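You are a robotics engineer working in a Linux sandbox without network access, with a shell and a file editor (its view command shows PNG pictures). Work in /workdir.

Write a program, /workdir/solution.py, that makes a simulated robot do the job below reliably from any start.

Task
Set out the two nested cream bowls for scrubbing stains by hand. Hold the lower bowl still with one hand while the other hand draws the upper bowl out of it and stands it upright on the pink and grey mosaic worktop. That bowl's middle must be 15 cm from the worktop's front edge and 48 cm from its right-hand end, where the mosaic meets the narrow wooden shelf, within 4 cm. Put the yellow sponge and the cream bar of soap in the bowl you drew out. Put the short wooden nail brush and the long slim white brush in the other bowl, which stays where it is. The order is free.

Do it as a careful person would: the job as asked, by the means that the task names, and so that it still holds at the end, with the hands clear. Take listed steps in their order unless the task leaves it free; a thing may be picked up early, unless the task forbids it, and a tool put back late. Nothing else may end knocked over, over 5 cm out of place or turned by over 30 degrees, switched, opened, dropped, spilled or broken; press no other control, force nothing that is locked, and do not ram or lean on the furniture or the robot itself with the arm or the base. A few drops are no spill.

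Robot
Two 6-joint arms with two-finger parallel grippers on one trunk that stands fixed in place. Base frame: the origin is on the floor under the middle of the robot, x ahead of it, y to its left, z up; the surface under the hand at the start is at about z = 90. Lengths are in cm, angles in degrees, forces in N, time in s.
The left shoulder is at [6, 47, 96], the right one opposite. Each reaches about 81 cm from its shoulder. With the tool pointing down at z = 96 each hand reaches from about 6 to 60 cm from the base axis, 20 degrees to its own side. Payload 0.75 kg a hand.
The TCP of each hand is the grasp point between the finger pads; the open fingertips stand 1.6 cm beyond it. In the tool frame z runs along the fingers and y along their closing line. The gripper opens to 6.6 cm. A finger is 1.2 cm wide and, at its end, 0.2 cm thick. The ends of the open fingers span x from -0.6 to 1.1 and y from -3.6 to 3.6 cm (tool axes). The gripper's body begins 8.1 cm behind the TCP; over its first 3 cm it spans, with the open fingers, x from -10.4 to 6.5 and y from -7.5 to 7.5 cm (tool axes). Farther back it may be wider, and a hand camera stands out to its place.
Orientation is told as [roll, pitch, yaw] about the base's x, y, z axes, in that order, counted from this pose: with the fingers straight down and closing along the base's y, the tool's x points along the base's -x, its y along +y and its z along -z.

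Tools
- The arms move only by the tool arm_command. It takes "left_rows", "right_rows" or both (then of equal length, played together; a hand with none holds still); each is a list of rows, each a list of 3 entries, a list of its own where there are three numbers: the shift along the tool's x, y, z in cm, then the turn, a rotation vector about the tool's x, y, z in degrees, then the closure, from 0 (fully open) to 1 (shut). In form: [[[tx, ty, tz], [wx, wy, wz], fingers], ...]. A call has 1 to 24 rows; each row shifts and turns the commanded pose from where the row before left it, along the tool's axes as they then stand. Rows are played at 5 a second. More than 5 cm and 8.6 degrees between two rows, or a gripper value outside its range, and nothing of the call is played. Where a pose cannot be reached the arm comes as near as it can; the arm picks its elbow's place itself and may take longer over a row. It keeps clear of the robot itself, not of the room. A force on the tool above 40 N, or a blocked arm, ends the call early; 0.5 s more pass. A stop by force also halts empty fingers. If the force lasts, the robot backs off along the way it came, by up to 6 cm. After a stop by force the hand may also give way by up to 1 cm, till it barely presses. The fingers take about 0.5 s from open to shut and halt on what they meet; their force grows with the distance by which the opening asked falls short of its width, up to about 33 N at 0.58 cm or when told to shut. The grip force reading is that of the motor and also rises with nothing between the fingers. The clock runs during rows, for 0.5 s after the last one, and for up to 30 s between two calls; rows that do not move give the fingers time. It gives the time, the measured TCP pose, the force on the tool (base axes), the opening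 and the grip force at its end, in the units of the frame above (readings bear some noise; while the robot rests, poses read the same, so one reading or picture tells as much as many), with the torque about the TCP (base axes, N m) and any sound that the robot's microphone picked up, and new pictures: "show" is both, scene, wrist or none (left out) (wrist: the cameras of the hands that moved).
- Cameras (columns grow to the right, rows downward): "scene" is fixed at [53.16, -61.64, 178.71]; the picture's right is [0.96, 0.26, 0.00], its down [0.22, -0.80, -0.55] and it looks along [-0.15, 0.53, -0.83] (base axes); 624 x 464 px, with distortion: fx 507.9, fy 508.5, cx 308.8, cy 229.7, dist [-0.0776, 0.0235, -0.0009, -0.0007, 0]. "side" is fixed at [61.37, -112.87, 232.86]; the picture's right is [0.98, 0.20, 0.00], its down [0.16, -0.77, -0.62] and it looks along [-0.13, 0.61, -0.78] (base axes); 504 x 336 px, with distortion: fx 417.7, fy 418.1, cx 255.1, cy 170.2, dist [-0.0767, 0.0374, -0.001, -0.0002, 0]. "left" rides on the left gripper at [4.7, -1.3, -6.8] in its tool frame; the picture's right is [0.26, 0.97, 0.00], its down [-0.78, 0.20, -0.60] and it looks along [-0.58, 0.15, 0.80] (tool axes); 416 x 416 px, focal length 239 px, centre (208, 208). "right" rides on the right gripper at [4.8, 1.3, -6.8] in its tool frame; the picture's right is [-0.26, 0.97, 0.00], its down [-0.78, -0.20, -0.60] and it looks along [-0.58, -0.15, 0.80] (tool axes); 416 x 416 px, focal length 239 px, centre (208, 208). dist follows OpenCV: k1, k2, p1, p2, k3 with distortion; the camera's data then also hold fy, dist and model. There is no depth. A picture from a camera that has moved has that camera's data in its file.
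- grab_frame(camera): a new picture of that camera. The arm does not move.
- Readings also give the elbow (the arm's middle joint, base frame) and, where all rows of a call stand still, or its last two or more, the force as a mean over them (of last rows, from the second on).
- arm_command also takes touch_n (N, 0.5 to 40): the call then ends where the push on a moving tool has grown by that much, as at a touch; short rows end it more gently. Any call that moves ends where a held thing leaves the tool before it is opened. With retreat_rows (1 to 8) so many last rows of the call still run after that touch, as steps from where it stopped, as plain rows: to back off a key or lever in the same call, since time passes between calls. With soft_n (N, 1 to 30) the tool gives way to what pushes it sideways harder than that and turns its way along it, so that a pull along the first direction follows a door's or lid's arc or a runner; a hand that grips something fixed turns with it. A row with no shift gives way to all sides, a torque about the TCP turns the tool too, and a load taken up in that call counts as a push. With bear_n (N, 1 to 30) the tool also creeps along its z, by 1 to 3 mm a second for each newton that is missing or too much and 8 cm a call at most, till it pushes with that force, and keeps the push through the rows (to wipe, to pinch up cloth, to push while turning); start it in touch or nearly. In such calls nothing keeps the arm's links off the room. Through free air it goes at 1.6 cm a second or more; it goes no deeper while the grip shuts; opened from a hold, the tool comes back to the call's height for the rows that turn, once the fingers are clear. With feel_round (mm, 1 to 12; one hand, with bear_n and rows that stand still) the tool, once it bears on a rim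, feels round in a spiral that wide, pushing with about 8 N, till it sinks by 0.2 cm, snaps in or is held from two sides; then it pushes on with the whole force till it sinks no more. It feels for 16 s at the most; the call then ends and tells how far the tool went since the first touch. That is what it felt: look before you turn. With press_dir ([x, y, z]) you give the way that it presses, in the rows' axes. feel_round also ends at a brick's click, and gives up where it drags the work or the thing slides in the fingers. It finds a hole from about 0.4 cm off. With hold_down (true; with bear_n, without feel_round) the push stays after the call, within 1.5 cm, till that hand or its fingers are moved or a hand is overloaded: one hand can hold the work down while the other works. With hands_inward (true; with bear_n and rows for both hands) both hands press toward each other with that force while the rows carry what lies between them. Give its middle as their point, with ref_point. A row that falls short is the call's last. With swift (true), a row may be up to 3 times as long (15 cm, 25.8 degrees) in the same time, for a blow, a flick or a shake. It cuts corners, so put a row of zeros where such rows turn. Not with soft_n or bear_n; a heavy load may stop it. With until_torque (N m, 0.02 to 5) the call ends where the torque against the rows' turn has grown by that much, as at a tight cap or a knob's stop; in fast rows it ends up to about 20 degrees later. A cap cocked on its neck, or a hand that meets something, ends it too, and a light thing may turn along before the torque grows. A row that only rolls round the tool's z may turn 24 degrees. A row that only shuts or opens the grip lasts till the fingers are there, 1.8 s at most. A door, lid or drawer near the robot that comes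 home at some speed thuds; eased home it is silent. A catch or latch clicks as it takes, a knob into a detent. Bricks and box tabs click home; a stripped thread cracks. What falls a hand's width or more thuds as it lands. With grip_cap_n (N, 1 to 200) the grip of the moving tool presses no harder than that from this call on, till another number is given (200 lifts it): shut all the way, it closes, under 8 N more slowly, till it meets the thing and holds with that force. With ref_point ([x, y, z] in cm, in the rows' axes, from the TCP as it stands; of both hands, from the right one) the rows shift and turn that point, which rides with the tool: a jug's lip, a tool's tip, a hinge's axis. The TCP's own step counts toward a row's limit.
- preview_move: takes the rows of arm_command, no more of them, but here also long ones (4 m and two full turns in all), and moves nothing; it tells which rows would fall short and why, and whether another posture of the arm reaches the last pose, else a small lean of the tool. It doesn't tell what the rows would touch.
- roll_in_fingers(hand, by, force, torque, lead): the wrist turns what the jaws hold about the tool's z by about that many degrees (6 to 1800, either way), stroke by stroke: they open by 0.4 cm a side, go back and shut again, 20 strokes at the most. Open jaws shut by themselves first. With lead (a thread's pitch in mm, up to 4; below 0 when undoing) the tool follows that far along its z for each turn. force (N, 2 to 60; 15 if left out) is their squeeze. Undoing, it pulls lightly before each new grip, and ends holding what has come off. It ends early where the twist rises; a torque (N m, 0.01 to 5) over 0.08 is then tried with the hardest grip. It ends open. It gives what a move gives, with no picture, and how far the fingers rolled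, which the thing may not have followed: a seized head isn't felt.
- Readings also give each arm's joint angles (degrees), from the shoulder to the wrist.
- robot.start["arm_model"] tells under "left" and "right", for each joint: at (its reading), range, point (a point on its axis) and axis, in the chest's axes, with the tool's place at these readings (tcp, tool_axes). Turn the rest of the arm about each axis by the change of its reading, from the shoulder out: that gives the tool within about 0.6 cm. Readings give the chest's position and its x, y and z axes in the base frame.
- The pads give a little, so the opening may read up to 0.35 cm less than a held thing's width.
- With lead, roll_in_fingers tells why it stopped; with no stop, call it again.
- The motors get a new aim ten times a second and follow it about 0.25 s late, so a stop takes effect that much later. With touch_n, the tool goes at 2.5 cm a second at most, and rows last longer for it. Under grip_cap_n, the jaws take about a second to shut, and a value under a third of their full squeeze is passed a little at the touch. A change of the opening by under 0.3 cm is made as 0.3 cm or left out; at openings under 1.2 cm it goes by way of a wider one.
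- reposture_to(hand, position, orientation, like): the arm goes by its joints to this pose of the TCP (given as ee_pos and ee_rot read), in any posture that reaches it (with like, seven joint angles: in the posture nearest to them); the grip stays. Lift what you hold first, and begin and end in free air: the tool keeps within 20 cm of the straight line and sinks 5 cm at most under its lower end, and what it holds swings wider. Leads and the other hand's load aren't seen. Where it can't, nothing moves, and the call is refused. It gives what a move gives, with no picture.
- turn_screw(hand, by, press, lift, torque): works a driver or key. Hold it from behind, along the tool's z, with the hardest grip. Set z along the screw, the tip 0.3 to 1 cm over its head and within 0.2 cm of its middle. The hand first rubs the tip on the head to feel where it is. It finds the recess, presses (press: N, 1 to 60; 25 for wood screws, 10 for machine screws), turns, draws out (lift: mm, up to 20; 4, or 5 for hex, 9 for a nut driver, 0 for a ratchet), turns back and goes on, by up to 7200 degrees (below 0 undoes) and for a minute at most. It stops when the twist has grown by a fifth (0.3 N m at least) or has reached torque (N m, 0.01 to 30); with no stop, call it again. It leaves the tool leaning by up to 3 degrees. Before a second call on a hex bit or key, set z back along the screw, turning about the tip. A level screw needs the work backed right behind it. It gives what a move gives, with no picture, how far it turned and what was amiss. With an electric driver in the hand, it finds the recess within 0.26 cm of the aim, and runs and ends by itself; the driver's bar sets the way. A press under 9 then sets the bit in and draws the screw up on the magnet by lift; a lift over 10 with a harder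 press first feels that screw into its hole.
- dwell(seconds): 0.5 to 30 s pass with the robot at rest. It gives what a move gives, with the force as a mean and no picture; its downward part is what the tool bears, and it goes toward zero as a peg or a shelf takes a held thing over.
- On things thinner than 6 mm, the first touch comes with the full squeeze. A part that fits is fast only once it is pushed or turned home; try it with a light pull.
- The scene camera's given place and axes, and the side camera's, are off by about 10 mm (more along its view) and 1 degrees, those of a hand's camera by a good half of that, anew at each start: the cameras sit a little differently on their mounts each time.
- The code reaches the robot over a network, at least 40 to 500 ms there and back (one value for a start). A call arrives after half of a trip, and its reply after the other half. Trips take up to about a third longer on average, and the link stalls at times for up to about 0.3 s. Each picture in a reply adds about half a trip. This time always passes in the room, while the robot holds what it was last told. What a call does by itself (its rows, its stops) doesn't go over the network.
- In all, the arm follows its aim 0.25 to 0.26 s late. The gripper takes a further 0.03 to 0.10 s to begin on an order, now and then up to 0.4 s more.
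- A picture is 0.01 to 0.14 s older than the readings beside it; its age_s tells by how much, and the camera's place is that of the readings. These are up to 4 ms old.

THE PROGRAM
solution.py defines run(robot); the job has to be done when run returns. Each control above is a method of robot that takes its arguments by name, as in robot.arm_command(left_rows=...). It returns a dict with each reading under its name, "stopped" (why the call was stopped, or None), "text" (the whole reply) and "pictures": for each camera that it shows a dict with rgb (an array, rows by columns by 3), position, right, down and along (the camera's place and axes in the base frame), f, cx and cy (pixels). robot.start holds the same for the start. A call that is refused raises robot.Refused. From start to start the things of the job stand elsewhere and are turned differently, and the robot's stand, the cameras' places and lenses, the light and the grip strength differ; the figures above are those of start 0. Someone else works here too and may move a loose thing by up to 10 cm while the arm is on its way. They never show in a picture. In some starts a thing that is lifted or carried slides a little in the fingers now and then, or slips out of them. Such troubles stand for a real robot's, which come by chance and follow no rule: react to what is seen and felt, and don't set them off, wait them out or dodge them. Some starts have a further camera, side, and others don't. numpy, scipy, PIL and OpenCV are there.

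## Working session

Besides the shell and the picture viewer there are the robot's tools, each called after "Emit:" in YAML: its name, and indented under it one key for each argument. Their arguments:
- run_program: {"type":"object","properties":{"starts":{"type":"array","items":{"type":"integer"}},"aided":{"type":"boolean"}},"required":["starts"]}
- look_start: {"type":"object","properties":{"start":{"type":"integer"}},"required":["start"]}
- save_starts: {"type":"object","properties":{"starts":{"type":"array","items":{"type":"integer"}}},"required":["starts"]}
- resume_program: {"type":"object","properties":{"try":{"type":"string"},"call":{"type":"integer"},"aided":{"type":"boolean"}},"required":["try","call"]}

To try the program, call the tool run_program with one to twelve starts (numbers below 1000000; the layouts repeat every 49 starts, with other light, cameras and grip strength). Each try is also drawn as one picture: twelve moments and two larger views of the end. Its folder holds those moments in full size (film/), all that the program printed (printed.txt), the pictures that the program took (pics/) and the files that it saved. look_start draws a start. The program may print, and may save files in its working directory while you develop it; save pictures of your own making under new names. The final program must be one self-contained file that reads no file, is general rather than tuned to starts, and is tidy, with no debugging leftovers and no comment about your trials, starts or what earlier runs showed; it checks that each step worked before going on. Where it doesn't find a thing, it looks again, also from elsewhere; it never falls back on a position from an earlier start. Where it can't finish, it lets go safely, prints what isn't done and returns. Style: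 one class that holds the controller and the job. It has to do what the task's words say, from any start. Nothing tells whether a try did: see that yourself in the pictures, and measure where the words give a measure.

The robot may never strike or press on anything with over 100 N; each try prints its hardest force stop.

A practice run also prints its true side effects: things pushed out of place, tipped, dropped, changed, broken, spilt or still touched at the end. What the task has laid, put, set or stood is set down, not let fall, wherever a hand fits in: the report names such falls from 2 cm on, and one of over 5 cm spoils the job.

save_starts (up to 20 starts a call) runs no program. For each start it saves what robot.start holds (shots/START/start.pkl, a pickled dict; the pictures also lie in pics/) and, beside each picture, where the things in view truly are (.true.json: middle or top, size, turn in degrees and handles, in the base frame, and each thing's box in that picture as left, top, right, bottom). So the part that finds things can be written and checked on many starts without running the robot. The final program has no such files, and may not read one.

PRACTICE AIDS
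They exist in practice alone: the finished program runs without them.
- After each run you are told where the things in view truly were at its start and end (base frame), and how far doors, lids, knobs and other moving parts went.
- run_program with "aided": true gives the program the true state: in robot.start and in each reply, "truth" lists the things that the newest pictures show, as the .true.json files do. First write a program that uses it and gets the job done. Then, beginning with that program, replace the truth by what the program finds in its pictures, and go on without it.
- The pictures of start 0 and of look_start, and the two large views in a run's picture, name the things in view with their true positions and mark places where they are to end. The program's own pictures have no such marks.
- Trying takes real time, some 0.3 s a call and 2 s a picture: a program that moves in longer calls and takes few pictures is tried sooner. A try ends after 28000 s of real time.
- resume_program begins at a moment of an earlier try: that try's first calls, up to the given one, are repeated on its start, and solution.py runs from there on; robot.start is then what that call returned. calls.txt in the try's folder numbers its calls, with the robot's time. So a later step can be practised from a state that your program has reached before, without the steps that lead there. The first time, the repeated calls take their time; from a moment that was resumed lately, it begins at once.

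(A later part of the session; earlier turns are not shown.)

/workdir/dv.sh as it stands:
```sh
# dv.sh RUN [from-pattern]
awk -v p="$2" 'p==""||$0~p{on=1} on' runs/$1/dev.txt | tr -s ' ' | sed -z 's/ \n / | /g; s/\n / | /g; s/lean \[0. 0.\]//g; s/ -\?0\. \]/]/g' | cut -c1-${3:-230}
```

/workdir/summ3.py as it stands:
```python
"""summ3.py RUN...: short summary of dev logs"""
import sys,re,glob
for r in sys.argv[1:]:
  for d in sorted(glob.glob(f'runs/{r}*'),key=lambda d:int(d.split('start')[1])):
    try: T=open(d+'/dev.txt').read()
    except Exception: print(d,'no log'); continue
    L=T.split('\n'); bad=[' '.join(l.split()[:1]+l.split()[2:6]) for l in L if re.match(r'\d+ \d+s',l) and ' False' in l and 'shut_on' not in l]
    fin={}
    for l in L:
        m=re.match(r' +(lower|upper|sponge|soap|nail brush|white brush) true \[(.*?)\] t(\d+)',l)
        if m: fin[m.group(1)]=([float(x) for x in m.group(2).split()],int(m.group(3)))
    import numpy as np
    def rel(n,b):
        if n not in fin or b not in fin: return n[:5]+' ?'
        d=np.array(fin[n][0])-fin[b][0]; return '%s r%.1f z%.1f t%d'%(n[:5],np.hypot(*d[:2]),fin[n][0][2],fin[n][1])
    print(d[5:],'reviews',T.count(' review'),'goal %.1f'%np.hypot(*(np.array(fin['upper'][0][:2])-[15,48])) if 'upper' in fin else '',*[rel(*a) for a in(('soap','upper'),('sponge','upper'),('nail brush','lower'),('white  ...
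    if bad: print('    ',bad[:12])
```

```bash
cd /workdir && python summ3.py 027; python tipst.py 027; for s in 120 112 102; do echo == $s; sh dv.sh 027_start$s 'watch sponge' 170 | grep -E "sponge|MISJ" | grep -v review | cut -c1-190 | head -18; done
```

```text
027_start68 | reviews | 6 | goal 1.0 | soap r0.1 z2.8 t1 | spong r0.4 z5.3 t0 | nail  r0.6 z3.6 t9 | white r2.9 z6.1 t20 | 0 stops | 
027_start76 | reviews | 6 | goal 1.9 | soap r0.1 z2.8 t1 | spong r0.3 z5.2 t0 | nail  r0.6 z3.5 t14 | white r2.2 z6.8 t13 | 0 stops | 
     ['125 watch_bowl upper bowl False']
027_start102 | reviews | 11 | goal 1.3 | soap r0.3 z2.8 t4 | spong r14.1 z3.0 t0 | nail  r0.5 z3.5 t8 | white r3.6 z6.2 t37 | 0 stops | 
     ['76 watch soap False', '76 take left soap False', '129 take left sponge False', '147 feels_right left sponge False', '148 take left sponge False']
027_start103 | reviews | 6 | goal 1.9 | soap r0.3 z2.8 t3 | spong r0.4 z5.2 t0 | nail  r0.7 z3.5 t10 | white r3.9 z6.0 t22 | 0 stops | 
027_start112 | reviews | 9 | goal 1.9 | soap r0.1 z2.8 t2 | spong r0.9 z6.8 t0 | nail  r0.9 z3.6 t15 | white r3.5 z5.9 t32 | 0 stops | 
     ['144 take left sponge False', '153 watch sponge False', '153 take left sponge False', '170 feels_right left sponge False', '171 take left sponge False']
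027_start120 | reviews | 13 | goal 1.6 | soap r0.1 z2.8 t0 | spong r0.1 z6.8 t0 | nail  r0.6 z3.6 t12 | white r3.3 z6.1 t24 | 0 stops | 
     ['40 grip_upper_bowl False l [15.37', '114 watch soap False', '114 take left soap False', '158 take left soap False', '174 take left soap False', '252 feels_right left sponge False', '253 take left sponge False', '278 look left False']
027_start125 | reviews | 6 | goal 2.0 | soap r0.1 z2.8 t1 | spong r0.7 z5.2 t0 | nail  r0.8 z3.5 t10 | white r4.1 z5.9 t25 | 0 stops | 
027_start127 | reviews | 7 | goal 2.0 | soap r0.0 z2.8 t1 | spong r0.5 z5.3 t0 | nail  r0.5 z3.6 t10 | white r4.1 z5.7 t33 | 0 stops | 
     ['82 watch soap False', '82 take left soap False']
027_start102 True lagz -0.26 -1.26 rise 0.28 0.49 up z 7.0 t9 / 7.2 t9 rz 6.38 6.39 6.39 lower moved 0.1 0.2 0.2 w 0.62
027_start103 True lagz 0.27 -0.65 rise 0.39 0.61 up z 7.2 t7 / 7.5 t7 rz 6.55 6.26 6.27 lower moved 0.2 0.2 0.2 w 0.71
027_start112 True lagz 0.45 -0.74 rise 0.24 0.51 up z 7.0 t7 / 7.3 t7 rz 6.55 6.29 6.28 lower moved 0.2 0.2 0.4 w 0.59
027_start120 True lagz -0.01 -1.38 rise -0.06 0.12 up z 7.5 t10 / 7.7 t11 rz 6.50 6.28 6.28 lower moved 0.2 0.3 0.3 w 0.67
027_start125 True lagz 0.66 -0.62 rise 0.05 0.22 up z 6.6 t6 / 6.8 t6 rz 6.44 6.24 6.26 lower moved 0.1 0.4 0.4 w 0.75
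027_start127 True lagz 0.39 -0.69 rise 0.30 0.40 up z 6.9 t6 / 6.7 t4 rz 6.28 6.28 6.31 lower moved 0.1 0.1 0.4 w 0.77
027_start68  True lagz 0.55 -0.54 rise 0.24 0.32 up z 6.9 t7 / 7.0 t7 rz 6.48 6.26 6.27 lower moved 0.2 0.2 0.3 w 0.65
027_start76  True lagz 0.42 -0.60 rise 0.34 0.44 up z 7.1 t7 / 7.2 t7 rz 6.31 6.28 6.30 lower moved 0.1 0.2 0.3 w 0.85
== 120
244 349s watch sponge True | sponge true [28. 46.5 1.4] t0 err [ 0.05 0.01] 1 | f spong n1 0.99
247 353s watch sponge True | sponge true [28. 46.5 1.4] t0 err [ 0.1 0.03] 1
247 353s MISJUDGED [np.float64(0.7494627850374027)]
252 363s shut_on left sponge True l [27.33 46.89 0.85] lag [0.08 0.38 0.01] w 2.63 | sponge true [27.3 44.8 3. ] t0 err [ 1.79 0.08 -1.6 ] 1
252 363s feels_right left sponge False l [27.33 46.89 0.85] lag [0.08 0.38 0.01] w 2.63 | sponge true [27.3 44.8 3. ] t0 err [ 1.79 0.08 -1.6 ] 1
253 364s take left sponge False l [27.32 46.88 0.82] lag [ 0.07 0.38 -0.02] w 6.61 | sponge true [27.4 44.8 3. ] t0 err [ 1.79 0.18 -1.6 ] 1 | s lower 1.14 | f lower n4 0
263 381s watch sponge True | sponge true [27.4 44.8 3. ] t0 err [ 0.09 -0.33 -1.6 ] 1 | f spong n1 1.00
267 385s watch sponge True | sponge true [27.4 44.8 3. ] t0 err [ 0.13 -0.32 -1.6 ] 2
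273 396s shut_on left sponge True l [27.53 45.53 1.3 ] lag [ 0.06 0.23 -0.06] w 2.63 | sponge true [27.8 44.8 3.1] t0 err [ 0.13 0.08 -1.7 ] 2
273 396s feels_right left sponge True l [27.53 45.53 1.3 ] lag [ 0.06 0.23 -0.06] w 2.63 | sponge true [27.8 44.8 3.1] t0 err [ 0.13 0.08 -1.7 ] 2
274 399s take left sponge True l [28.8 53.09 9.64] lag [-0.1 0.02 -0.36] w 2.63 | sponge true [28.8 52.4 11.4] t0 err [ 0.02 -0.02 -1.57] -0
296 434s shut_on left sponge False l [10.01 48.14 11. ] lag [-0.07 0.31 -0.18] w 0.05 | sponge true [13.8 47. 6.8] t0 err [-0.26 -0.1 -1.1 ] 75
297 436s lay left sponge upper bowl l [10.01 48.13 11.06] lag [-0.07 0.31 -0.12] w 6.61 | sponge true [13.8 47. 6.8] t0 err [-0.26 -0.1 -1.1 ] 75 | upper true [13.8 46.9 
298 436s note_arrival sponge upper bowl | sponge true [13.8 47. 6.8] t0 err [-0.11 0.23 -0.65] 75 | upper true [13.8 46.9 3.4] t0 err [-0.13 -0.04]  | s lower 1.27 | f lo
== 112
134 197s watch sponge True | sponge true [28. 46.5 1.4] t0 err [ 0.15 0.07] -0 | f spong n1 0.90
137 201s watch sponge True | sponge true [28. 46.5 1.4] t0 err [ 0.24 0.07] 0
137 201s MISJUDGED [np.float64(-0.6963054387380472)]
143 214s shut_on left sponge False l [28.59 48.3 1.04] lag [-0.17 -0.14 0.3 ] w 0.32 | sponge true [28.9 44.4 3.1] t0 err [ 2.34 0.28 -1.7 ] 0
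144 216s take left sponge False l [28.64 48.31 1.16] lag [-0.12 -0.13 0.42] w 6.54 | sponge true [28. 44.4 3. ] t0 err [ 2.34 -0.62 -1.6 ] 0 | s lower 0.93 | f lower n4 0
153 235s watch sponge False | sponge true [28. 44.4 3. ] t0 err [-0.6 -0.02 -1.6 ] -5
153 235s take left sponge False l [28.89 56.53 10.45] lag [-0.2 0.01 0.43] w 6.54 | sponge true [28. 44.4 3. ] t0 err [-0.6 -0.02 -1.6 ] -5 | s lower 0.91 | f lower n4 0.
161 250s watch sponge True | sponge true [28. 44.4 3. ] t0 err [-0.25 -0.15 -1.6 ] -8 | f spong n1 0.74
165 255s watch sponge True | sponge true [28. 44.4 3. ] t0 err [ 0.17 -0.27 -1.6 ] -8
170 265s shut_on left sponge True l [28.53 46.36 1.11] lag [-0.07 -0. 0.57] w 2.62 | sponge true [27.9 44.4 3. ] t0 err [ 0.17 -0.37 -1.6 ] -8
170 265s feels_right left sponge False l [28.53 46.36 1.11] lag [-0.07 -0. 0.57] w 2.62 | sponge true [27.9 44.4 3. ] t0 err [ 0.17 -0.37 -1.6 ] -8
171 267s take left sponge False l [28.53 46.38 1.14] lag [-0.07 0.01 0.6 ] w 6.61 | sponge true [28.1 44.4 3. ] t0 err [ 0.17 -0.17 -1.6 ] -8 | s lower 0.89 | f lower n4 
180 283s watch sponge True | sponge true [28.1 44.4 3. ] t0 err [-1.28 -0.18 -1.6 ] -7 | f spong n1 0.82
183 287s watch sponge True | sponge true [28.1 44.4 3. ] t0 err [-0.87 -0.28 -1.6 ] -7
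188 298s shut_on left sponge True l [28.55 43.9 1.12] lag [ 0. -0.01 0.48] w 2.59 | sponge true [28.5 44.4 3. ] t0 err [-0.87 0.12 -1.6 ] -7
188 298s feels_right left sponge True l [28.55 43.9 1.12] lag [ 0. -0.01 0.48] w 2.59 | sponge true [28.5 44.4 3. ] t0 err [-0.87 0.12 -1.6 ] -7
189 302s take left sponge True l [28.12 54.7 9.87] lag [-0.07 -0.11 -0.18] w 2.59 | sponge true [28. 55.2 11.7] t0 err [-1.07 -0.06 -1.67] -4 | f upper n1 0.64
204 325s shut_on left sponge False l [11.73 53.79 11.29] lag [-0.16 0.05 0.09] w 0.00 | sponge true [13.2 49.7 6.8] t0 err [-1. -0.09 -1.66] 15
== 102
119 187s watch sponge True | sponge true [28. 46.5 1.4] t0 err [ 0.18 0.03] 1 | f spong n1 0.91
122 191s watch sponge True | sponge true [28. 46.5 1.4] t0 err [ 0.08 0.04] 1
122 191s MISJUDGED [np.float64(0.6934838256870118)]
128 203s shut_on left sponge False l [27.18 47.85 0.52] lag [0.02 0.23 0.07] w 1.52 | sponge true [27.2 44.5 3. ] t0 err [ 2.07 -0.06 -1.6 ] 1
129 205s take left sponge False l [27.17 47.84 0.48] lag [0.01 0.22 0.03] w 6.59 | sponge true [27.3 44.5 3. ] t0 err [ 2.07 0.04 -1.6 ] 1 | s lower 1.12 | f lower n4 0.7
139 222s watch sponge True | sponge true [27.3 44.5 3. ] t0 err [ 0.09 -0.38 -1.6 ] 7 | f spong n1 1.00
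143 227s watch sponge True | sponge true [27.3 44.5 3. ] t0 err [ 0.1 -0.36 -1.6 ] 7
147 237s shut_on left sponge True l [27.3 46.24 1.15] lag [0.01 0.09 0.29] w 2.46 | sponge true [27.5 44.4 3. ] t0 err [ 0.2 -0.16 -1.6 ] 7
147 237s feels_right left sponge False l [27.3 46.24 1.15] lag [0.01 0.09 0.29] w 2.46 | sponge true [27.5 44.4 3. ] t0 err [ 0.2 -0.16 -1.6 ] 7
148 238s take left sponge False l [27.31 46.2 1.13] lag [0.02 0.05 0.27] w 6.59 | sponge true [27.3 44.4 3. ] t0 err [ 0.2 -0.36 -1.6 ] 7 | s lower 1.15 | f lower n4 0.70
```

```bash
cd /workdir && ls && wc -l src/* && cat mk.sh && cat src/e_plan.py
```

```text
arr1.py
arr2.py
arr3.py
base_exp.py
bundle.py
clean_026.py
crops.py
data
det1.py
dl.py
dv.sh
ed.py
edge1.py
edge2.py
ev1.py
ev2.py
ev3.py
feat1.py
fing.pkl
fing.py
fing2.py
fing3.py
fing4.py
fing5.py
fing6.py
fl1.py
fr4.py
fr5.py
fric.py
fric2.py
fric3.py
geo.py
grid.py
kin.pkl
kin1.py
kin2.py
lattice.py
lp.py
map.pkl
mk.sh
mkmap.py
mkrec.py
mkshots.py
mnt1.py
mont.py
mv1.py
occ1.py
offl.py
p1.py
p2.py
p3.py
p4.py
p5.py
p6.py
p7.py
p8.py
p9.py
pert.py
pics
plan1.py
plan2.py
plan3.py
plan4.py
prof.py
reg1.py
reg2.py
reg3.py
reg4.py
replay.py
rp.py
rp2.py
runs
shape1.py
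shots
show1.py
solution.py
sp1.py
sp2.py
sp3.py
spst.py
src
src_021
src_024
start0
stat1.py
summ.py
summ2.py
summ3.py
t1.py
t2.py
t3.py
til.py
til2.py
tipst.py
tr1.py
unused.py
v
wb1.py
wb2.py
wb3.py
   326 src/a_mosaic.py
    68 src/b_fingers.py
   309 src/c1_colour.py
    72 src/c2_room.py
   137 src/d2_see.py
   337 src/d_control.py
   132 src/e_plan.py
   201 src/f_draw.py
   165 src/g_job.py
     9 src/x_after.py
    71 src/x_dev.py
    23 src/x_drop.py
    11 src/x_edge.py
    29 src/x_exp1.py
    42 src/x_exp2.py
    52 src/x_exp3.py
    26 src/x_exp4.py
    53 src/x_exp5.py
    34 src/x_exp6.py
    22 src/x_exp7.py
    15 src/x_exp8.py
  2134 total
cd /workdir/src; cat a_mosaic.py b_fingers.py c1_colour.py c2_room.py d_control.py d2_see.py e_plan.py f_draw.py $(ls g_job.py 2>/dev/null) "$@" > ../solution.py

    # ------------------------------------------------------------ planning

    def room(self, points, without=()):
        """The least distance of the points from the things."""
        return min([distance(name, pose, points).min() for name, pose in self.things.items() if name not in without],
                   default=9.0)

    def safe_height(self):
        """At this height hands and loads pass over everything."""
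        tops = [placed(SKINS[name], self.things[name])[:, 2].max() for name in self.holder]
        return max([RIM_HEIGHT + NEST * self.nested, *tops]) + 2

    def outlook(self, hand, place, axes):
        """The share of the hand camera's free view that the mosaic fills."""
        view = {'p': place + axes @ self.mount[hand]['p'], 'R': axes @ self.mount[hand]['R']}
        ground = on_plane(view, SIGHT_LINES)
        free = on_mosaic(ground)
        for name in BOWLS:
            middle = self.things[name][0] + 5 * UP
            free &= np.linalg.norm(on_plane(view, SIGHT_LINES, middle[2]) - middle, axis=1) > RIM_RADIUS
        return free.mean()

    def effort(self, hand, place, axes):
        """What a pose costs: for the strain on the arm, and for being like one that has failed."""
        strain = self.strain(hand, place, axes)
        alike = [np.exp(-np.sum((place - failed) ** 2) / 16 - 4 * np.sum((axes - failed_axes) ** 2))
                 for failed, failed_axes in self.failures]
        return strain ** 2 + 20 * max(0, strain - 0.75) ** 2 + 2.5 * sum(alike)

    def crowding(self, pose, width, without):
        """What it costs that a gripper comes near things or the worktop."""
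        points = placed(gripper_points(width), pose)
        room = min(self.room(points, without), points[:, 2].min() + 0.7)
        return 4 * max(0, 0.9 - room) ** 2 + 30 * max(0, 0.25 - room)

    def way_out(self, hand, pose, width, name, held_at):
        """The cheapest straight way between a hand's pose and the safe height, with or without the thing that
        lies at held_at: its cost and its upper end."""
        place, axes = pose
        load = placed(SKINS[name], held_at)
        rise = self.safe_height() - min(load[:, 2].min(), placed(gripper_points(width), pose)[:, 2].min())
        ways = []
        for share in (0, 0.3, 0.6, 1):
            shift = rise * (UP + share * (axes[:, 2] / axes[2, 2] - UP))
            swept = load + np.arange(1.5 / rise, 1, 0.08)[:, None, None] * shift
            cost = self.effort(hand, place + shift, axes) / 2 + 12 * max(0, 0.7 - self.room(swept, [name])) ** 2
            cost += sum(self.crowding((place + part * shift, axes), width, [name]) for part in (0.2, 0.45)) / 2
            ways.append((cost, (place + shift, axes)))
        return min(ways, key=lambda way: way[0])

    def grasps(self, hand, name):
        """Good ways to take a thing by its long sides."""
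        size, (height, tip_height, openings, offsets, *_) = SIZES[name], GRIPS[name]
        found = []
        for flip, along, across, offset in product((0, 180), range(-60, 61, 10), (0, -8, 8, -16, 16, -24, 24), offsets):
            middle = np.array([offset, np.interp(offset, *HANDLE.T[:2]) * (name == 'white brush'), height])
            lean = np.array([along, across, 0.0])
            axes = attitude(lean, flip)
            lowest = tip_height + 0.5 * abs(axes[2, 0]) + size[1] / 2 * abs(axes[2, 1])
            bite = (height - lowest) / -axes[2, 2]
            pose = composed(self.things[name], (middle + bite * axes[:, 2], axes))
            cost = (along / 60) ** 2 + (across / 16) ** 2 + ((offset - offsets[0]) / 3) ** 2 + self.effort(hand, *pose)
            if cost < 8:
                square = attitude(lean * [1, 0, 0], flip)
                found.append(Grasp(cost + 8 * max(0, 0.5 - self.outlook(hand, pose[0] + 4 * UP, pose[1])),
                                   pose, openings[0], (middle + bite * square[:, 2], square), None))
        for grasp in sorted(found, key=lambda grasp: grasp.cost)[:150]:
            extra, opening = min((self.crowding(grasp.pose, opening, [name]) + (openings[0] - opening) / 3, opening)
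                                 for opening in openings)
            if grasp.cost + extra < 10:
                way_cost, above = self.way_out(hand, grasp.pose, opening, name, self.things[name])
                yield grasp._replace(cost=grasp.cost + extra + way_cost, opening=opening, above=above)

    def resting_height(self, name, points):
        """How far a thing's points have to rise to rest on the others or on the worktop."""
        floor = np.max([top(other, pose, points) for other, pose in self.things.items() if other != name], 0)
        return (floor - points[..., 2]).max(-1)

    def spots_in(self, bowl, name):
        """Poses in which a thing rests in a bowl, each with a cost that grows with its height and with its
        distance from the middle."""
        pitches, sides = LAYINGS[name]
        spots = []
        for yaw, pitch, side in product(range(0, 360, 15), pitches, sides):
            axes = turn(UP * yaw) @ turn([0, pitch, 0])
            middle = axes[:, 2] * SIZES[name][2] / 2
            shifts = box_points(np.arange(-3, 3.1, 0.25), [side], [0]) @ turn(UP * yaw).T
            places = shifts + (self.things[bowl][0] - middle) * [1, 1, 0]
            heights = self.resting_height(name, places[:, None] + SKINS[name] @ axes.T)
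            costs = heights + middle[2] + 0.2 * np.linalg.norm(shifts, axis=1)
            spots.append((costs.min(), (places[costs.argmin()] + UP * heights[costs.argmin()], axes)))
        least = min(cost for cost, _ in spots)
        weight = 8 if name == 'white brush' else 1
        return [(weight * ((cost - least) ** 2 + cost - least), pose) for cost, pose in spots if cost < least + 1.6]

    def spots_aside(self, name):
        """Free places on the worktop near where a thing was."""
        start, axes = self.things[name]
        spots = []
        for shift, yaw in product(box_points(*[np.arange(-15, 16, 3.0)] * 2, [0]), (0, -40, 40)):
            pose = start * [1, 1, 0] + shift, turn(UP * yaw) @ axes
            points = placed(SKINS[name], pose)
            if (on_mosaic(points, -1).all() and self.room(points, [name]) > 2
                    and np.linalg.norm(points[:, :2] - GOAL[:2], axis=1).min() > RIM_RADIUS + 3):
                spots.append((np.linalg.norm(shift) / 10, pose))
        return spots

    def release(self, hand, name, grip, spots):
        """The best of the spots for a thing in which the hand has the pose grip."""
        width = GRIPS[name].release
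        found = []
        for cost, spot in spots:
            pose = composed(spot, grip)
            found.append(Release(cost + self.effort(hand, *pose), pose, width, spot, None))
        found = sorted(found, key=lambda option: option.cost)[:40]
        found = sorted((option._replace(cost=option.cost + self.crowding(option.pose, width, [name])
                                        + 4 * max(0, 0.4 - self.outlook(hand, option.pose[0] + 8 * UP, option.pose[1])))
                        for option in found), key=lambda option: option.cost)[:6]
        ways = [self.way_out(hand, option.pose, width, name, option.spot) for option in found]
        found = [option._replace(cost=option.cost + cost, above=above) for option, (cost, above) in zip(found, ways)]
        return min(found, key=lambda option: option.cost)

    def choose_grasp(self, hand, name, spots):
        """The grasp with which a thing is best taken and laid on one of the spots."""
        grasps, tried = [], set()
        for grasp in sorted(self.grasps(hand, name), key=lambda grasp: grasp.cost):
            key = tuple(np.r_[grasp.grip[0][0], grasp.grip[1].ravel()].round(1))
            if key not in tried and len(tried) < 16:
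                tried.add(key)
                grasps.append(grasp._replace(cost=grasp.cost + self.release(hand, name, grasp.grip, spots).cost))
        return min(grasps, key=lambda grasp: grasp.cost, default=None)
```

```bash
cd /workdir && cat src/g_job.py
```

```text
    # ------------------------------------------------------------ the loose things

    def reach_for(self, hand, name, grasp):
        """Bring the open fingers round a thing, watching it on the way. False if it moves or they don't get there."""
        planned = inverse(self.things[name])
        at, above = composed(planned, grasp.pose), composed(planned, grasp.above)
        way, depth = above[0] - at[0], SIZES[name][2] - GRIPS[name].tip_height

        def over(gap):
            """The pose on the way down at which the fingertips are this far above the thing's top."""
            return composed(self.things[name], (at[0] + way * (depth + gap) / way[2], at[1]))

        place, axes = grasp.above
        aside = place + 3 * unit(axes[:, 0] * [1, 1, 0]) * (self.strain(hand, place + 3 * axes[:, 0], axes) < 0.8)
        self.move(hand, (aside, axes))
        views = self.locate(hand)
        if not (views and self.watch(name, views, either_way=True)):
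            return False
        self.move(hand, composed(self.things[name], above), over(1.6), width=grasp.opening, step=1.5)
        return (self.settle(hand, *over(1.1), 0.3) and self.watch(name, self.look(hand), either_way=False)
                and self.settle(hand, *over(0.4), 0.15) and self.settle(hand, *over(-depth), 0.2, step=0.7))

    def shut_on(self, hand, name):
        """Shut the fingers as firmly as suits a thing. False if it isn't between them."""
        self.set_fingers(hand, 0, rest=5, grip_cap_n=GRIPS[name].force)
        self.load[hand] = name
        return self.holding(hand)

    def feels_right(self, hand, name):
        """Whether the thing in the fingers is as wide as usual, or as the last time. Else it has just been tipped
        over, and has to be taken anew as it lies now."""
        expected = np.array([GRIPS[name].width, self.widths.get(name, np.inf)])
        self.widths[name] = self.width(hand)
        return abs(expected - self.width(hand)).min() < 1.3

    def take(self, hand, name, grasp):
        """Pick a thing up. False if it has moved or got away."""
        planned = inverse(self.things[name])
        reached = self.reach_for(hand, name, grasp)
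        if reached and self.shut_on(hand, name) and self.feels_right(hand, name):
            at, above = (composed(self.things[name], composed(planned, pose)) for pose in (grasp.pose, grasp.above))
            self.grip[hand] = grasp.grip
            self.move(hand, between(at, above, 2), above, step=1.2)
        else:
            self.failures.append(grasp.pose)
        taken = self.grip[hand] is not None and self.holding(hand)
        if reached and not taken:
            self.let_go(hand, grasp.opening)
        return taken

    def lay(self, hand, name, spots, bowl):
        """Set the thing in the hand down on the best of the spots, unless it gets away."""
        release = self.release(hand, name, self.grip[hand], spots())
        self.move(hand, release.above, step=2)
        if bowl and self.holding(hand):
            searches = (self.recognise(bowl, views, self.things[bowl][0]) for views in self.sightings())
            if not (self.watch_bowl(bowl, self.locate(hand)) or any(searches)):
                raise RuntimeError(f'the {bowl} was not found')
        if bowl and self.holding(hand):
            release = self.release(hand, name, self.grip[hand], spots())
            self.move(hand, release.above, step=2)
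        if self.holding(hand):
            self.move(hand, between(release.pose, release.above, 3.6), step=1.2)
            self.settle(hand, *between(release.pose, release.above, 2.8), 0.2, step=0.7)
        for _ in range(3):
            self.lower(hand, between(release.pose, release.above, -0.2)[0])
            self.let_go(hand, release.opening)
            self.move(hand, release.above, step=1.2)
            # A thing that has jammed between the open fingers comes along; shutting them tells.
            if not self.shut_on(hand, name):
                break
        self.let_go(hand, FULL_WIDTH)

    def can_make_room(self, name):
        """Whether the upper bowl stands close by a thing and has a better place to go to."""
        place = self.things['upper bowl'][0]
        return (not self.nested and distance(name, self.things[name], place) < RIM_RADIUS + 2.5
                and np.linalg.norm(self.choose_goal() - place) > 1)

    def bring(self, name, bowl=None):
        """One attempt to put a thing into a bowl, or else out of the way."""
        def spots():
            return self.spots_in(bowl, name) if bowl else self.spots_aside(name)

        hand = ERRANDS[name][0]
        grasp = self.choose_grasp(hand, name, spots())
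        if (grasp is None or grasp.cost > 12) and self.can_make_room(name):
            self.move_upper_bowl()
            return
        if grasp is None:
            raise RuntimeError(f'there is no way to take the {name}')
        taken = self.take(hand, name, grasp)
        if taken:
            self.lay(hand, name, spots, bowl)
        if taken and bowl:
            self.check_arrival(hand, name, bowl)
        else:
            self.review()

    # ------------------------------------------------------------ the job

    def undone(self):
        """The things that are not yet where they belong."""
        stands = ('upper bowl' in self.things and not self.nested
                  and np.linalg.norm(self.things['upper bowl'][0] - GOAL) < 3.2)
        return ([] if stands else ['upper bowl']) + [name for name in ERRANDS if name not in self.holder]

    def attempt(self, name):
        """One step toward having a thing in its place: to look for it, to bring it, or to clear that place."""
        if name in self.lost:
            self.lost.remove(name)
            self.review()
        elif name in ERRANDS:
            self.bring(name, ERRANDS[name][1])
        elif np.linalg.norm(self.choose_goal() - GOAL) > 2.8:
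            loose = [name for name in SIZES if name in self.things and name not in self.holder]
            self.bring(min(loose, key=lambda name: distance(name, self.things[name], GOAL)))
        else:
            self.move_upper_bowl()

    def free_hands(self):
        """Set down what the hands hold, and take them clear."""
        for hand in HANDS:
            if self.grip[hand]:
                height = placed(SKINS[self.load[hand]], self.things[self.load[hand]])[:, 2].min()
                self.lower(hand, self.pose(hand)[0] - height * UP)
            if self.load[hand]:
                self.let_go(hand, min(self.width(hand) + 1.5, FULL_WIDTH))
                self.withdraw(hand, 3)
            self.park(hand)

    def work(self):
        """Go on while something is undone and has attempts left. Nothing goes into the bowls while they are nested."""
        self.set_up()
        self.survey()
        attempts = dict.fromkeys(['upper bowl', *ERRANDS], 0)
        while True:
            names = [name for name in (['upper bowl'] if self.nested else self.undone()) if attempts[name] < ATTEMPTS]
            if not names:
                return
            attempts[names[0]] += 1
            try:
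                self.attempt(names[0])
            except (RuntimeError, ValueError, self.robot.Refused) as trouble:
                print(f'Looking again: {trouble}')
                attempts[names[0]] += 1
                self.free_hands()
                self.review(bowls_handled=names[0] == 'upper bowl')

    def run(self):
        """Do the job. However that ends, leave the hands empty and clear, and tell what is not done."""
        try:
            self.work()
        except Exception as trouble:
            print(f'Giving up: {trouble}')
        if self.aim:
            self.free_hands()
        for name in self.undone():
            where = f'in the {ERRANDS[name][1]}' if name in ERRANDS else 'in its place'
            print(f'Not done: the {name} is not {where}')


def run(robot):
    Job(robot).run()
```

```bash
cd /workdir && cat src/d_control.py
```

```text
# ---------------------------------------------------------------- the controller

HANDS = ('left', 'right')
DOWN = np.diag([-1.0, 1.0, -1.0])
FULL_WIDTH, ROW_SHIFT, ROW_TURN = 6.6, 4.9, 8.5
# How far friction makes the shoulder and the elbow trail their commands, in degrees, and how far the shoulder
# sags for each cm that the elbow stands out.
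FRICTION, SAG = np.array([0.97, 0.2]), 0.05
# Directions in which a hand's camera sees past the fingers.
SIGHT_LINES = np.vstack([box_points(np.linspace(-0.75, 0.75, 6), [-0.75, -0.5, -0.25], [1]),
                         box_points([-0.75, 0, 0.75], [0], [1]), box_points([0], [0.25, 0.5, 0.75], [1])])

# Where the hands look from: the fingertips' place, the outward lean and the yaw from the arm's direction.
LOOKOUTS = {'left': [((8, 58, 21), 0, 0), ((7, 60, 19), -15, 30), ((18, 62, 18), 5, -60), ((12, 46, 21), 0, 40)],
            'right': [((5, 4, 20), 0, 0), ((2, 8, 19), -15, -15), ((18, 4, 18), 0, 50), ((10, 22, 21), 0, -50)]}
HOLD_TILT = 42
ATTEMPTS = 7
GOAL = np.array([15.0, 48.0, 0.0])
# Which hand brings each thing to which bowl, in this order.
ERRANDS = {'soap': ('left', 'upper bowl'), 'sponge': ('left', 'upper bowl'),
           'nail brush': ('right', 'lower bowl'), 'white brush': ('right', 'lower bowl')}
# How each thing is taken: the heights of the grip's middle and of the fingertips, the openings to come down with,
# the places along the thing, the force, the thing's width under it, and the opening to let go with.
Grip = namedtuple('Grip', 'height tip_height openings offsets force width release')
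GRIPS = {'sponge': Grip(1.6, 0.5, (6.6,), (0.6, -0.6, 1.8, -1.8, 3.0), 6, 4.8, 6.6),
         'soap': Grip(1.1, 0.35, (6.6, 5.8), (0, -1, 1), 12, 4.6, 5.4),
         'nail brush': Grip(2.4, 0.9, (6.6, 5.8, 4.8), (0, -1.2, 1.2), 10, 3.5, 5.0),
         'white brush': Grip(1.5, 0.3, (4.0, 3.0, 2.3), (-1.5, -2.7, 0, 1.5), 15, 1.2, 2.0)}
# How each thing may lie in a bowl: its slopes, and its distances from the bowl's middle. The long brush has to
# lean on the rim, head down beside the short one.
LAYINGS = {'sponge': ((0, -12, 12), (0,)), 'soap': ((0, -12, 12), (0,)), 'nail brush': ((0, -12, 12), (-0.8, 0.8)),
           'white brush': ((17, 20, 23), (-2.6, -2, -1.3, 0, 1.3, 2, 2.6))}

# pose and above are the hand's poses at the thing and at the safe height; grip is the hand's pose in the thing's frame.
Grasp = namedtuple('Grasp', 'cost pose opening grip above')
Release = namedtuple('Release', 'cost pose opening spot above')


def attitude(lean, yaw):
    """Tool axes: pointing down and turned by yaw, then tilted so that the fingers point along the
    horizontal vector lean, by its length in degrees."""
    return turn(np.cross(lean, UP)) @ turn(UP * yaw) @ DOWN


def lean_and_yaw(axes, about):
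    """The inverse of attitude, with the yaw within half a turn of about."""
    flat = axes[:, 2] * [1, 1, 0]
    lean = flat / max(np.linalg.norm(flat), 1e-9) * np.degrees(np.arctan2(np.linalg.norm(flat), -axes[2, 2]))
    upright = turn(np.cross(lean, UP)).T @ axes @ DOWN
    yaw = np.degrees(np.arctan2(upright[1, 0], upright[0, 0]))
    return lean, (yaw - about + 180) % 360 - 180 + about


class Job:
    """Poses are in the worktop's frame: from the mosaic's front right corner, x to the back, y to the left."""

    def __init__(self, robot):
        self.robot = robot
        self.reply = robot.start
        self.origin, self.axes = np.zeros(3), np.eye(3)
        self.aim, self.sent, self.lead = {}, {}, {}
        self.closure = dict.fromkeys(HANDS, 0.0)
        self.offset = {hand: np.zeros(3) for hand in HANDS}
        self.skew = {hand: np.zeros(3) for hand in HANDS}
        self.mount, self.mount_fit = {}, dict.fromkeys(HANDS, -1.0)
        self.mount_views = {hand: [] for hand in HANDS}
        self.fixed = {}
        self.shoulder, self.links = {}, {}
        self.things, self.holder, self.nested = {}, {}, True
        self.lost, self.failures, self.widths = set(), [], {}
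        self.load, self.grip = dict.fromkeys(HANDS), dict.fromkeys(HANDS)

    # ------------------------------------------------------------ where the hands are

    def read(self, hand):
        """The fingertips' pose as the motors tell it."""
        axes = Rotation.from_euler('xyz', self.reply[hand + '_ee_rot'], degrees=True).as_matrix() @ DOWN
        place = np.array(self.reply[hand + '_ee_pos']) + axes @ TIP
        return (place - self.origin) @ self.axes, self.axes.T @ axes

    def width(self, hand):
        return self.reply[hand + '_gripper_width']

    def wrist(self, hand, place, axes):
        """From the shoulder to the wrist."""
        return place - axes @ (TIP + UP * self.links[hand][2]) - self.shoulder[hand]

    def skew_axes(self, hand, place, axes):
        """The directions in which the joints' play turns the hand: two level ones and the tool's own."""
        out = unit(self.wrist(hand, place, axes) * [1, 1, 0])
        return np.column_stack([out, np.cross(UP, out), axes[:, 2]])

    def pose(self, hand):
        """The fingertips' pose, corrected by what the hand's camera last showed."""
        place, axes = self.read(hand)
        return place + self.offset[hand], turn(self.skew_axes(hand, place, axes) @ self.skew[hand]) @ axes

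    def as_read(self, hand, place, axes):
        """The reading at which the hand truly has this pose."""
        return place - self.offset[hand], turn(-self.skew_axes(hand, place, axes) @ self.skew[hand]) @ axes

    def arm(self, hand, place, axes):
        """For a pose as read: from the shoulder to the elbow, from there to the wrist, and the joints' axis."""
        upper, fore, _ = self.links[hand]
        wrist = self.wrist(hand, place, axes)
        reach, side = np.linalg.norm(wrist), unit(np.cross(UP, wrist))
        rise = np.arccos(np.clip((upper ** 2 + reach ** 2 - fore ** 2) / (2 * upper * reach), -1, 1))
        elbow = upper * (np.cos(rise) * wrist + np.sin(rise) * np.cross(wrist, side)) / reach
        return elbow, wrist - elbow, side

    def strain(self, hand, place, axes):
        """How awkward a true pose is for the arm: 0 at ease, 1 near the limit of its reach or of its wrist."""
        elbow, forearm, side = self.arm(hand, *self.as_read(hand, place, axes))
        spare = self.links[hand][:2].sum() - np.linalg.norm(elbow + forearm)
        hinge = np.cross(forearm, axes[:, 2])
        bend = np.degrees(np.arctan2(np.linalg.norm(hinge), forearm @ axes[:, 2])) * np.sign(hinge @ side)
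        roll = np.degrees(np.arctan2(hinge @ axes[:, 0], hinge @ axes[:, 1]))
        return max(0, (5 - spare) / 4, (38 - bend) / 18, (bend - 105) / 16, (abs(roll) - 120) / 35)

    def facing(self, hand, place):
        """The direction from the hand's shoulder to a place, in degrees."""
        x, y, _ = place - self.shoulder[hand]
        return np.degrees(np.arctan2(y, x))

    # ------------------------------------------------------------ moving

    def take_aim(self, hand):
        """The robot has set its commanded pose to the measured one."""
        place, axes = self.aim[hand] = self.read(hand)
        self.sent[hand], self.lead[hand] = (place - axes @ TIP, axes), np.zeros(2)

    def row_to(self, hand, place, axes):
        """The row that moves the aim here. The shoulder and the elbow are led on against their friction."""
        wrist = self.wrist(hand, place, axes)
        place = place - unit(wrist) * max(0, np.linalg.norm(wrist) + 0.8 - self.links[hand][:2].sum())
        arms = [self.arm(hand, *pose) for pose in (self.aim[hand], (place, axes))]
        slopes = np.array([[np.arcsin(-unit(link)[2]) for link in arm[:2]] for arm in arms])
        shoulder, forearm = np.degrees(slopes[1] - slopes[0])
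        self.lead[hand] = np.clip(self.lead[hand] + 6 * np.array([shoulder, forearm - shoulder]), -FRICTION, FRICTION)
        self.aim[hand] = place, axes
        elbow, _, side = arms[1]
        sag = SAG * elbow @ np.cross(side, UP)
        for pivot, lead in ((elbow, self.lead[hand][1]), (0, self.lead[hand][0] - sag)):
            swing, pivot = turn(side * lead), self.shoulder[hand] + pivot
            place, axes = pivot + swing @ (place - pivot), swing @ axes
        shift, swing = composed(inverse(self.sent[hand]), (place - axes @ TIP, axes))
        shift, swing = limited(shift, ROW_SHIFT), limited(turn_vector(swing), ROW_TURN)
        self.sent[hand] = composed(self.sent[hand], (shift, turn(swing)))
        return [shift.tolist(), swing.tolist(), self.closure[hand]]

    def rows_to(self, hand, goal, goal_axes, step):
        start, axes = self.aim[hand]
        lean, yaw = lean_and_yaw(axes, self.facing(hand, start))
        goal_lean, goal_yaw = lean_and_yaw(goal_axes, self.facing(hand, goal))
        swing = np.hypot(np.linalg.norm(goal_lean - lean), goal_yaw - yaw)
        count = int(max(np.linalg.norm(goal - start) / step, swing / min(6.0, 3 * step + 1))) + 1
        return [self.row_to(hand, start + share * (goal - start),
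                            attitude(lean + share * (goal_lean - lean), yaw + share * (goal_yaw - yaw)))
                for share in np.arange(1, count + 1) / count]

    def play(self, hand, path, step=3.0, width=None, rest=0, **options):
        """Take the aim through poses as the motors tell them. False if the robot stopped early."""
        if width is not None:
            self.closure[hand] = float(np.clip(1 - width / FULL_WIDTH, 0, 1))
        rows = [row for pose in path for row in self.rows_to(hand, *pose, step)]
        rows += [[[0, 0, 0], [0, 0, 0], self.closure[hand]]] * rest
        for first in range(0, len(rows), 24):
            self.reply = self.robot.arm_command(**{hand + '_rows': rows[first:first + 24]}, **options)
            stopped = bool(self.reply['stopped']) or 'out of reach' in self.reply['text']
            if stopped:
                self.take_aim(hand)
                if not self.reply['stopped']:
                    self.row_to(hand, *self.aim[hand])
                break
        if self.grip[hand]:
            self.things[self.load[hand]] = composed(self.pose(hand), inverse(self.grip[hand]))
        if stopped and f'({hand} hand): the held thing left' in self.reply['text']:
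            self.load[hand] = self.grip[hand] = None
        return not stopped

    def move(self, hand, *poses, **options):
        """Go through these true poses."""
        return self.play(hand, [self.as_read(hand, *pose) for pose in poses], **options)

    def nudge(self, hand, place, axes, **options):
        """Go to a true pose nearby, allowing for the lag that the hand has now."""
        now, now_axes = self.pose(hand)
        aim, aim_axes = self.aim[hand]
        return self.play(hand, [(aim + place - now, axes @ now_axes.T @ aim_axes)], **options)

    def shift(self, hand, by, **options):
        place, axes = self.pose(hand)
        return self.nudge(hand, place + by, axes, **options)

    def lag(self, hand):
        return self.read(hand)[0] - self.aim[hand][0]

    def settle(self, hand, place, axes, tolerance=0.15, step=1.5):
        """Go to a true pose and work off the lag of the soft joints. False if something is in the way."""
        for attempt in range(9):
            if np.linalg.norm(place - self.pose(hand)[0]) < tolerance + 0.04 * max(0, attempt - 1):
                return True
            if not self.nudge(hand, place, axes, step=step, rest=1) or np.linalg.norm(self.lag(hand)) > 1.9:
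                return False
        return np.linalg.norm(place - self.pose(hand)[0]) < 0.6

    def set_fingers(self, hand, width, rest=2, **options):
        self.play(hand, [], width=width, rest=rest + 1, **options)

    def holding(self, hand):
        name = self.load[hand]
        return name is not None and self.width(hand) > (0.15 if name in BOWLS else 0.3 * SIZES[name][1])

    def let_go(self, hand, width):
        self.load[hand] = self.grip[hand] = None
        self.set_fingers(hand, width, rest=3)

    def lower(self, hand, end):
        """Go toward a true place in small steps, till what the hand holds comes to rest and the hand falls behind."""
        way, length, least = unit(end - self.pose(hand)[0]), 0.8, np.inf
        while self.holding(hand) and (end - self.pose(hand)[0]) @ way > 0.15:
            place, axes = self.aim[hand]
            if not self.play(hand, [(place + length * way, axes)]):
                return
            behind, length = -self.lag(hand) @ way, 0.4
            least = min(least, behind)
            if behind > least + 0.75:
                self.play(hand, [(place, axes)])
                return

    def withdraw(self, hand, back=0.0):
        """Draw the fingers back along their length, and rise to the safe height."""
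        place, axes = self.pose(hand)
        place = place - back * axes[:, 2]
        rise = self.safe_height() - placed(gripper_points(FULL_WIDTH), (place, axes))[:, 2].min()
        if back or rise > 0.8:
            self.move(hand, (place, axes), (place + max(rise, 0) * UP, axes), step=1.5)

    def park(self, hand, lookout=None):
        """Go to a lookout, or as near to it as is comfortable."""
        place, lean, yaw = lookout or LOOKOUTS[hand][0]
        facing = self.facing(hand, np.array(place))
        for back in range(0, 16):
            pose = place - back * heading(facing), attitude(heading(facing) * (lean + 2 * back), facing + yaw)
            if self.strain(hand, *pose) < 0.7:
                break
        self.withdraw(hand)
        self.move(hand, pose, width=FULL_WIDTH)

    # ------------------------------------------------------------ looking

    def given_view(self, picture):
        axes = np.column_stack([picture['right'], picture['down'], picture['along']])
        return make_view(picture, (np.array(picture['position']) - self.origin) @ self.axes, self.axes.T @ axes)

    def picture(self, camera):
        return self.robot.grab_frame(camera=camera)['pictures'][camera]

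    def learn_mount(self, hand, picture):
        """Find where the hand's camera truly sits, from the outline of the open fingers."""
        (place, axes), view = self.read(hand), self.given_view(picture)
        self.mount_views[hand].append({**view, 'p': (view['p'] - place) @ axes, 'R': axes.T @ view['R']})
        mount, fit = fit_mount(self.mount_views[hand][-3:], self.width(hand))
        if fit > self.mount_fit[hand]:
            self.mount[hand], self.mount_fit[hand] = mount, fit

    def look(self, hand, afresh=False):
        """A list with the view of the hand's camera at its true pose, which also corrects the hand's pose.
        The list is empty if the mosaic isn't recognised. afresh doesn't rely on the earlier corrections."""
        picture = self.picture(hand)
        if afresh and self.mount_fit[hand] < 0.97 and len(self.mount_views[hand]) < 8 and not self.closure[hand]:
            self.learn_mount(hand, picture)
        mount, (place, axes) = self.mount[hand], self.read(hand)
        guess, guess_axes = self.pose(hand)
        view = make_view(picture, guess + guess_axes @ mount['p'], guess_axes @ mount['R'])
        view['hidden'] = finger_mask(mount, self.width(hand))
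        view = register(view, view['hidden'] | silhouette(view, self.covers(), 3), 9 if afresh else 4.5)
        if view is None:
            return []
        true_axes = view['R'] @ mount['R'].T
        true_place = view['p'] - true_axes @ mount['p']
        if np.linalg.norm(true_place - guess) > np.interp(view['agreeing'], [30, 200], [1.2 + 2 * afresh, 4.5]):
            return []
        self.offset[hand] = true_place - place
        self.skew[hand] = np.linalg.solve(self.skew_axes(hand, place, axes), turn_vector(true_axes @ axes.T))
        return [add_colours(view)]

    def locate(self, hand):
        """Look from a new posture. If that fails, learn the hand's pose at places nearby with a freer view."""
        views = self.look(hand)
        if views:
            return views
        place, axes = self.pose(hand)
        raised = place + 4 * UP, axes
        others = [(raised[0] + 9 * heading(azimuth), axes) for azimuth in range(0, 360, 45)]
        others.sort(key=lambda pose: self.effort(hand, *pose) - 8 * self.outlook(hand, *pose))
        for pose in others[:3]:
            self.move(hand, raised, pose, step=2)
            views = self.look(hand) or self.look(hand, afresh=True)
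            if views:
                break
        self.move(hand, raised, (place, axes), step=2)
        return self.look(hand) or views

    def place_camera(self, name, picture):
        """Find a fixed camera's pose over the worktop. The first one also gives the worktop's frame."""
        if not self.fixed:
            self.origin, self.axes = np.zeros(3), np.eye(3)
            self.origin, self.axes = find_worktop(self.given_view(picture), WORKTOP_HEIGHT)
        given = self.given_view(picture)
        view = register(given, np.zeros(given['rgb'].shape[:2], bool), 3)
        if view is None or view['agreeing'] < 200:
            return False
        if not self.fixed:
            yaw = turn_vector(self.axes @ given['R'] @ view['R'].T)[2]
            self.axes = turn(UP * yaw * (abs(yaw) > 3))
            self.origin[:2] = (picture['position'] - self.axes @ view['p'])[:2]
        self.fixed[name] = view['p'], view['R']
        return True

    def set_up(self):
        """Find the worktop in the fixed cameras' pictures, and the arms in its frame."""
        start = self.robot.start
        for name in ('scene', 'side'):
            if name in start['pictures'] and not self.place_camera(name, start['pictures'][name]):
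                self.place_camera(name, self.picture(name))
        if not self.fixed:
            raise RuntimeError('the mosaic worktop was not found')
        chest, chest_axes = np.array(start['chest position']), np.array(start['chest axes'])
        for hand in HANDS:
            model = start['arm_model'][hand]
            joints = np.array([model['point'][1], model['point'][3], model['point'][5], model['tcp']])
            self.shoulder[hand] = (chest + joints[0] @ chest_axes - self.origin) @ self.axes
            self.links[hand] = np.linalg.norm(np.diff(joints, axis=0), axis=1)
            self.take_aim(hand)
```

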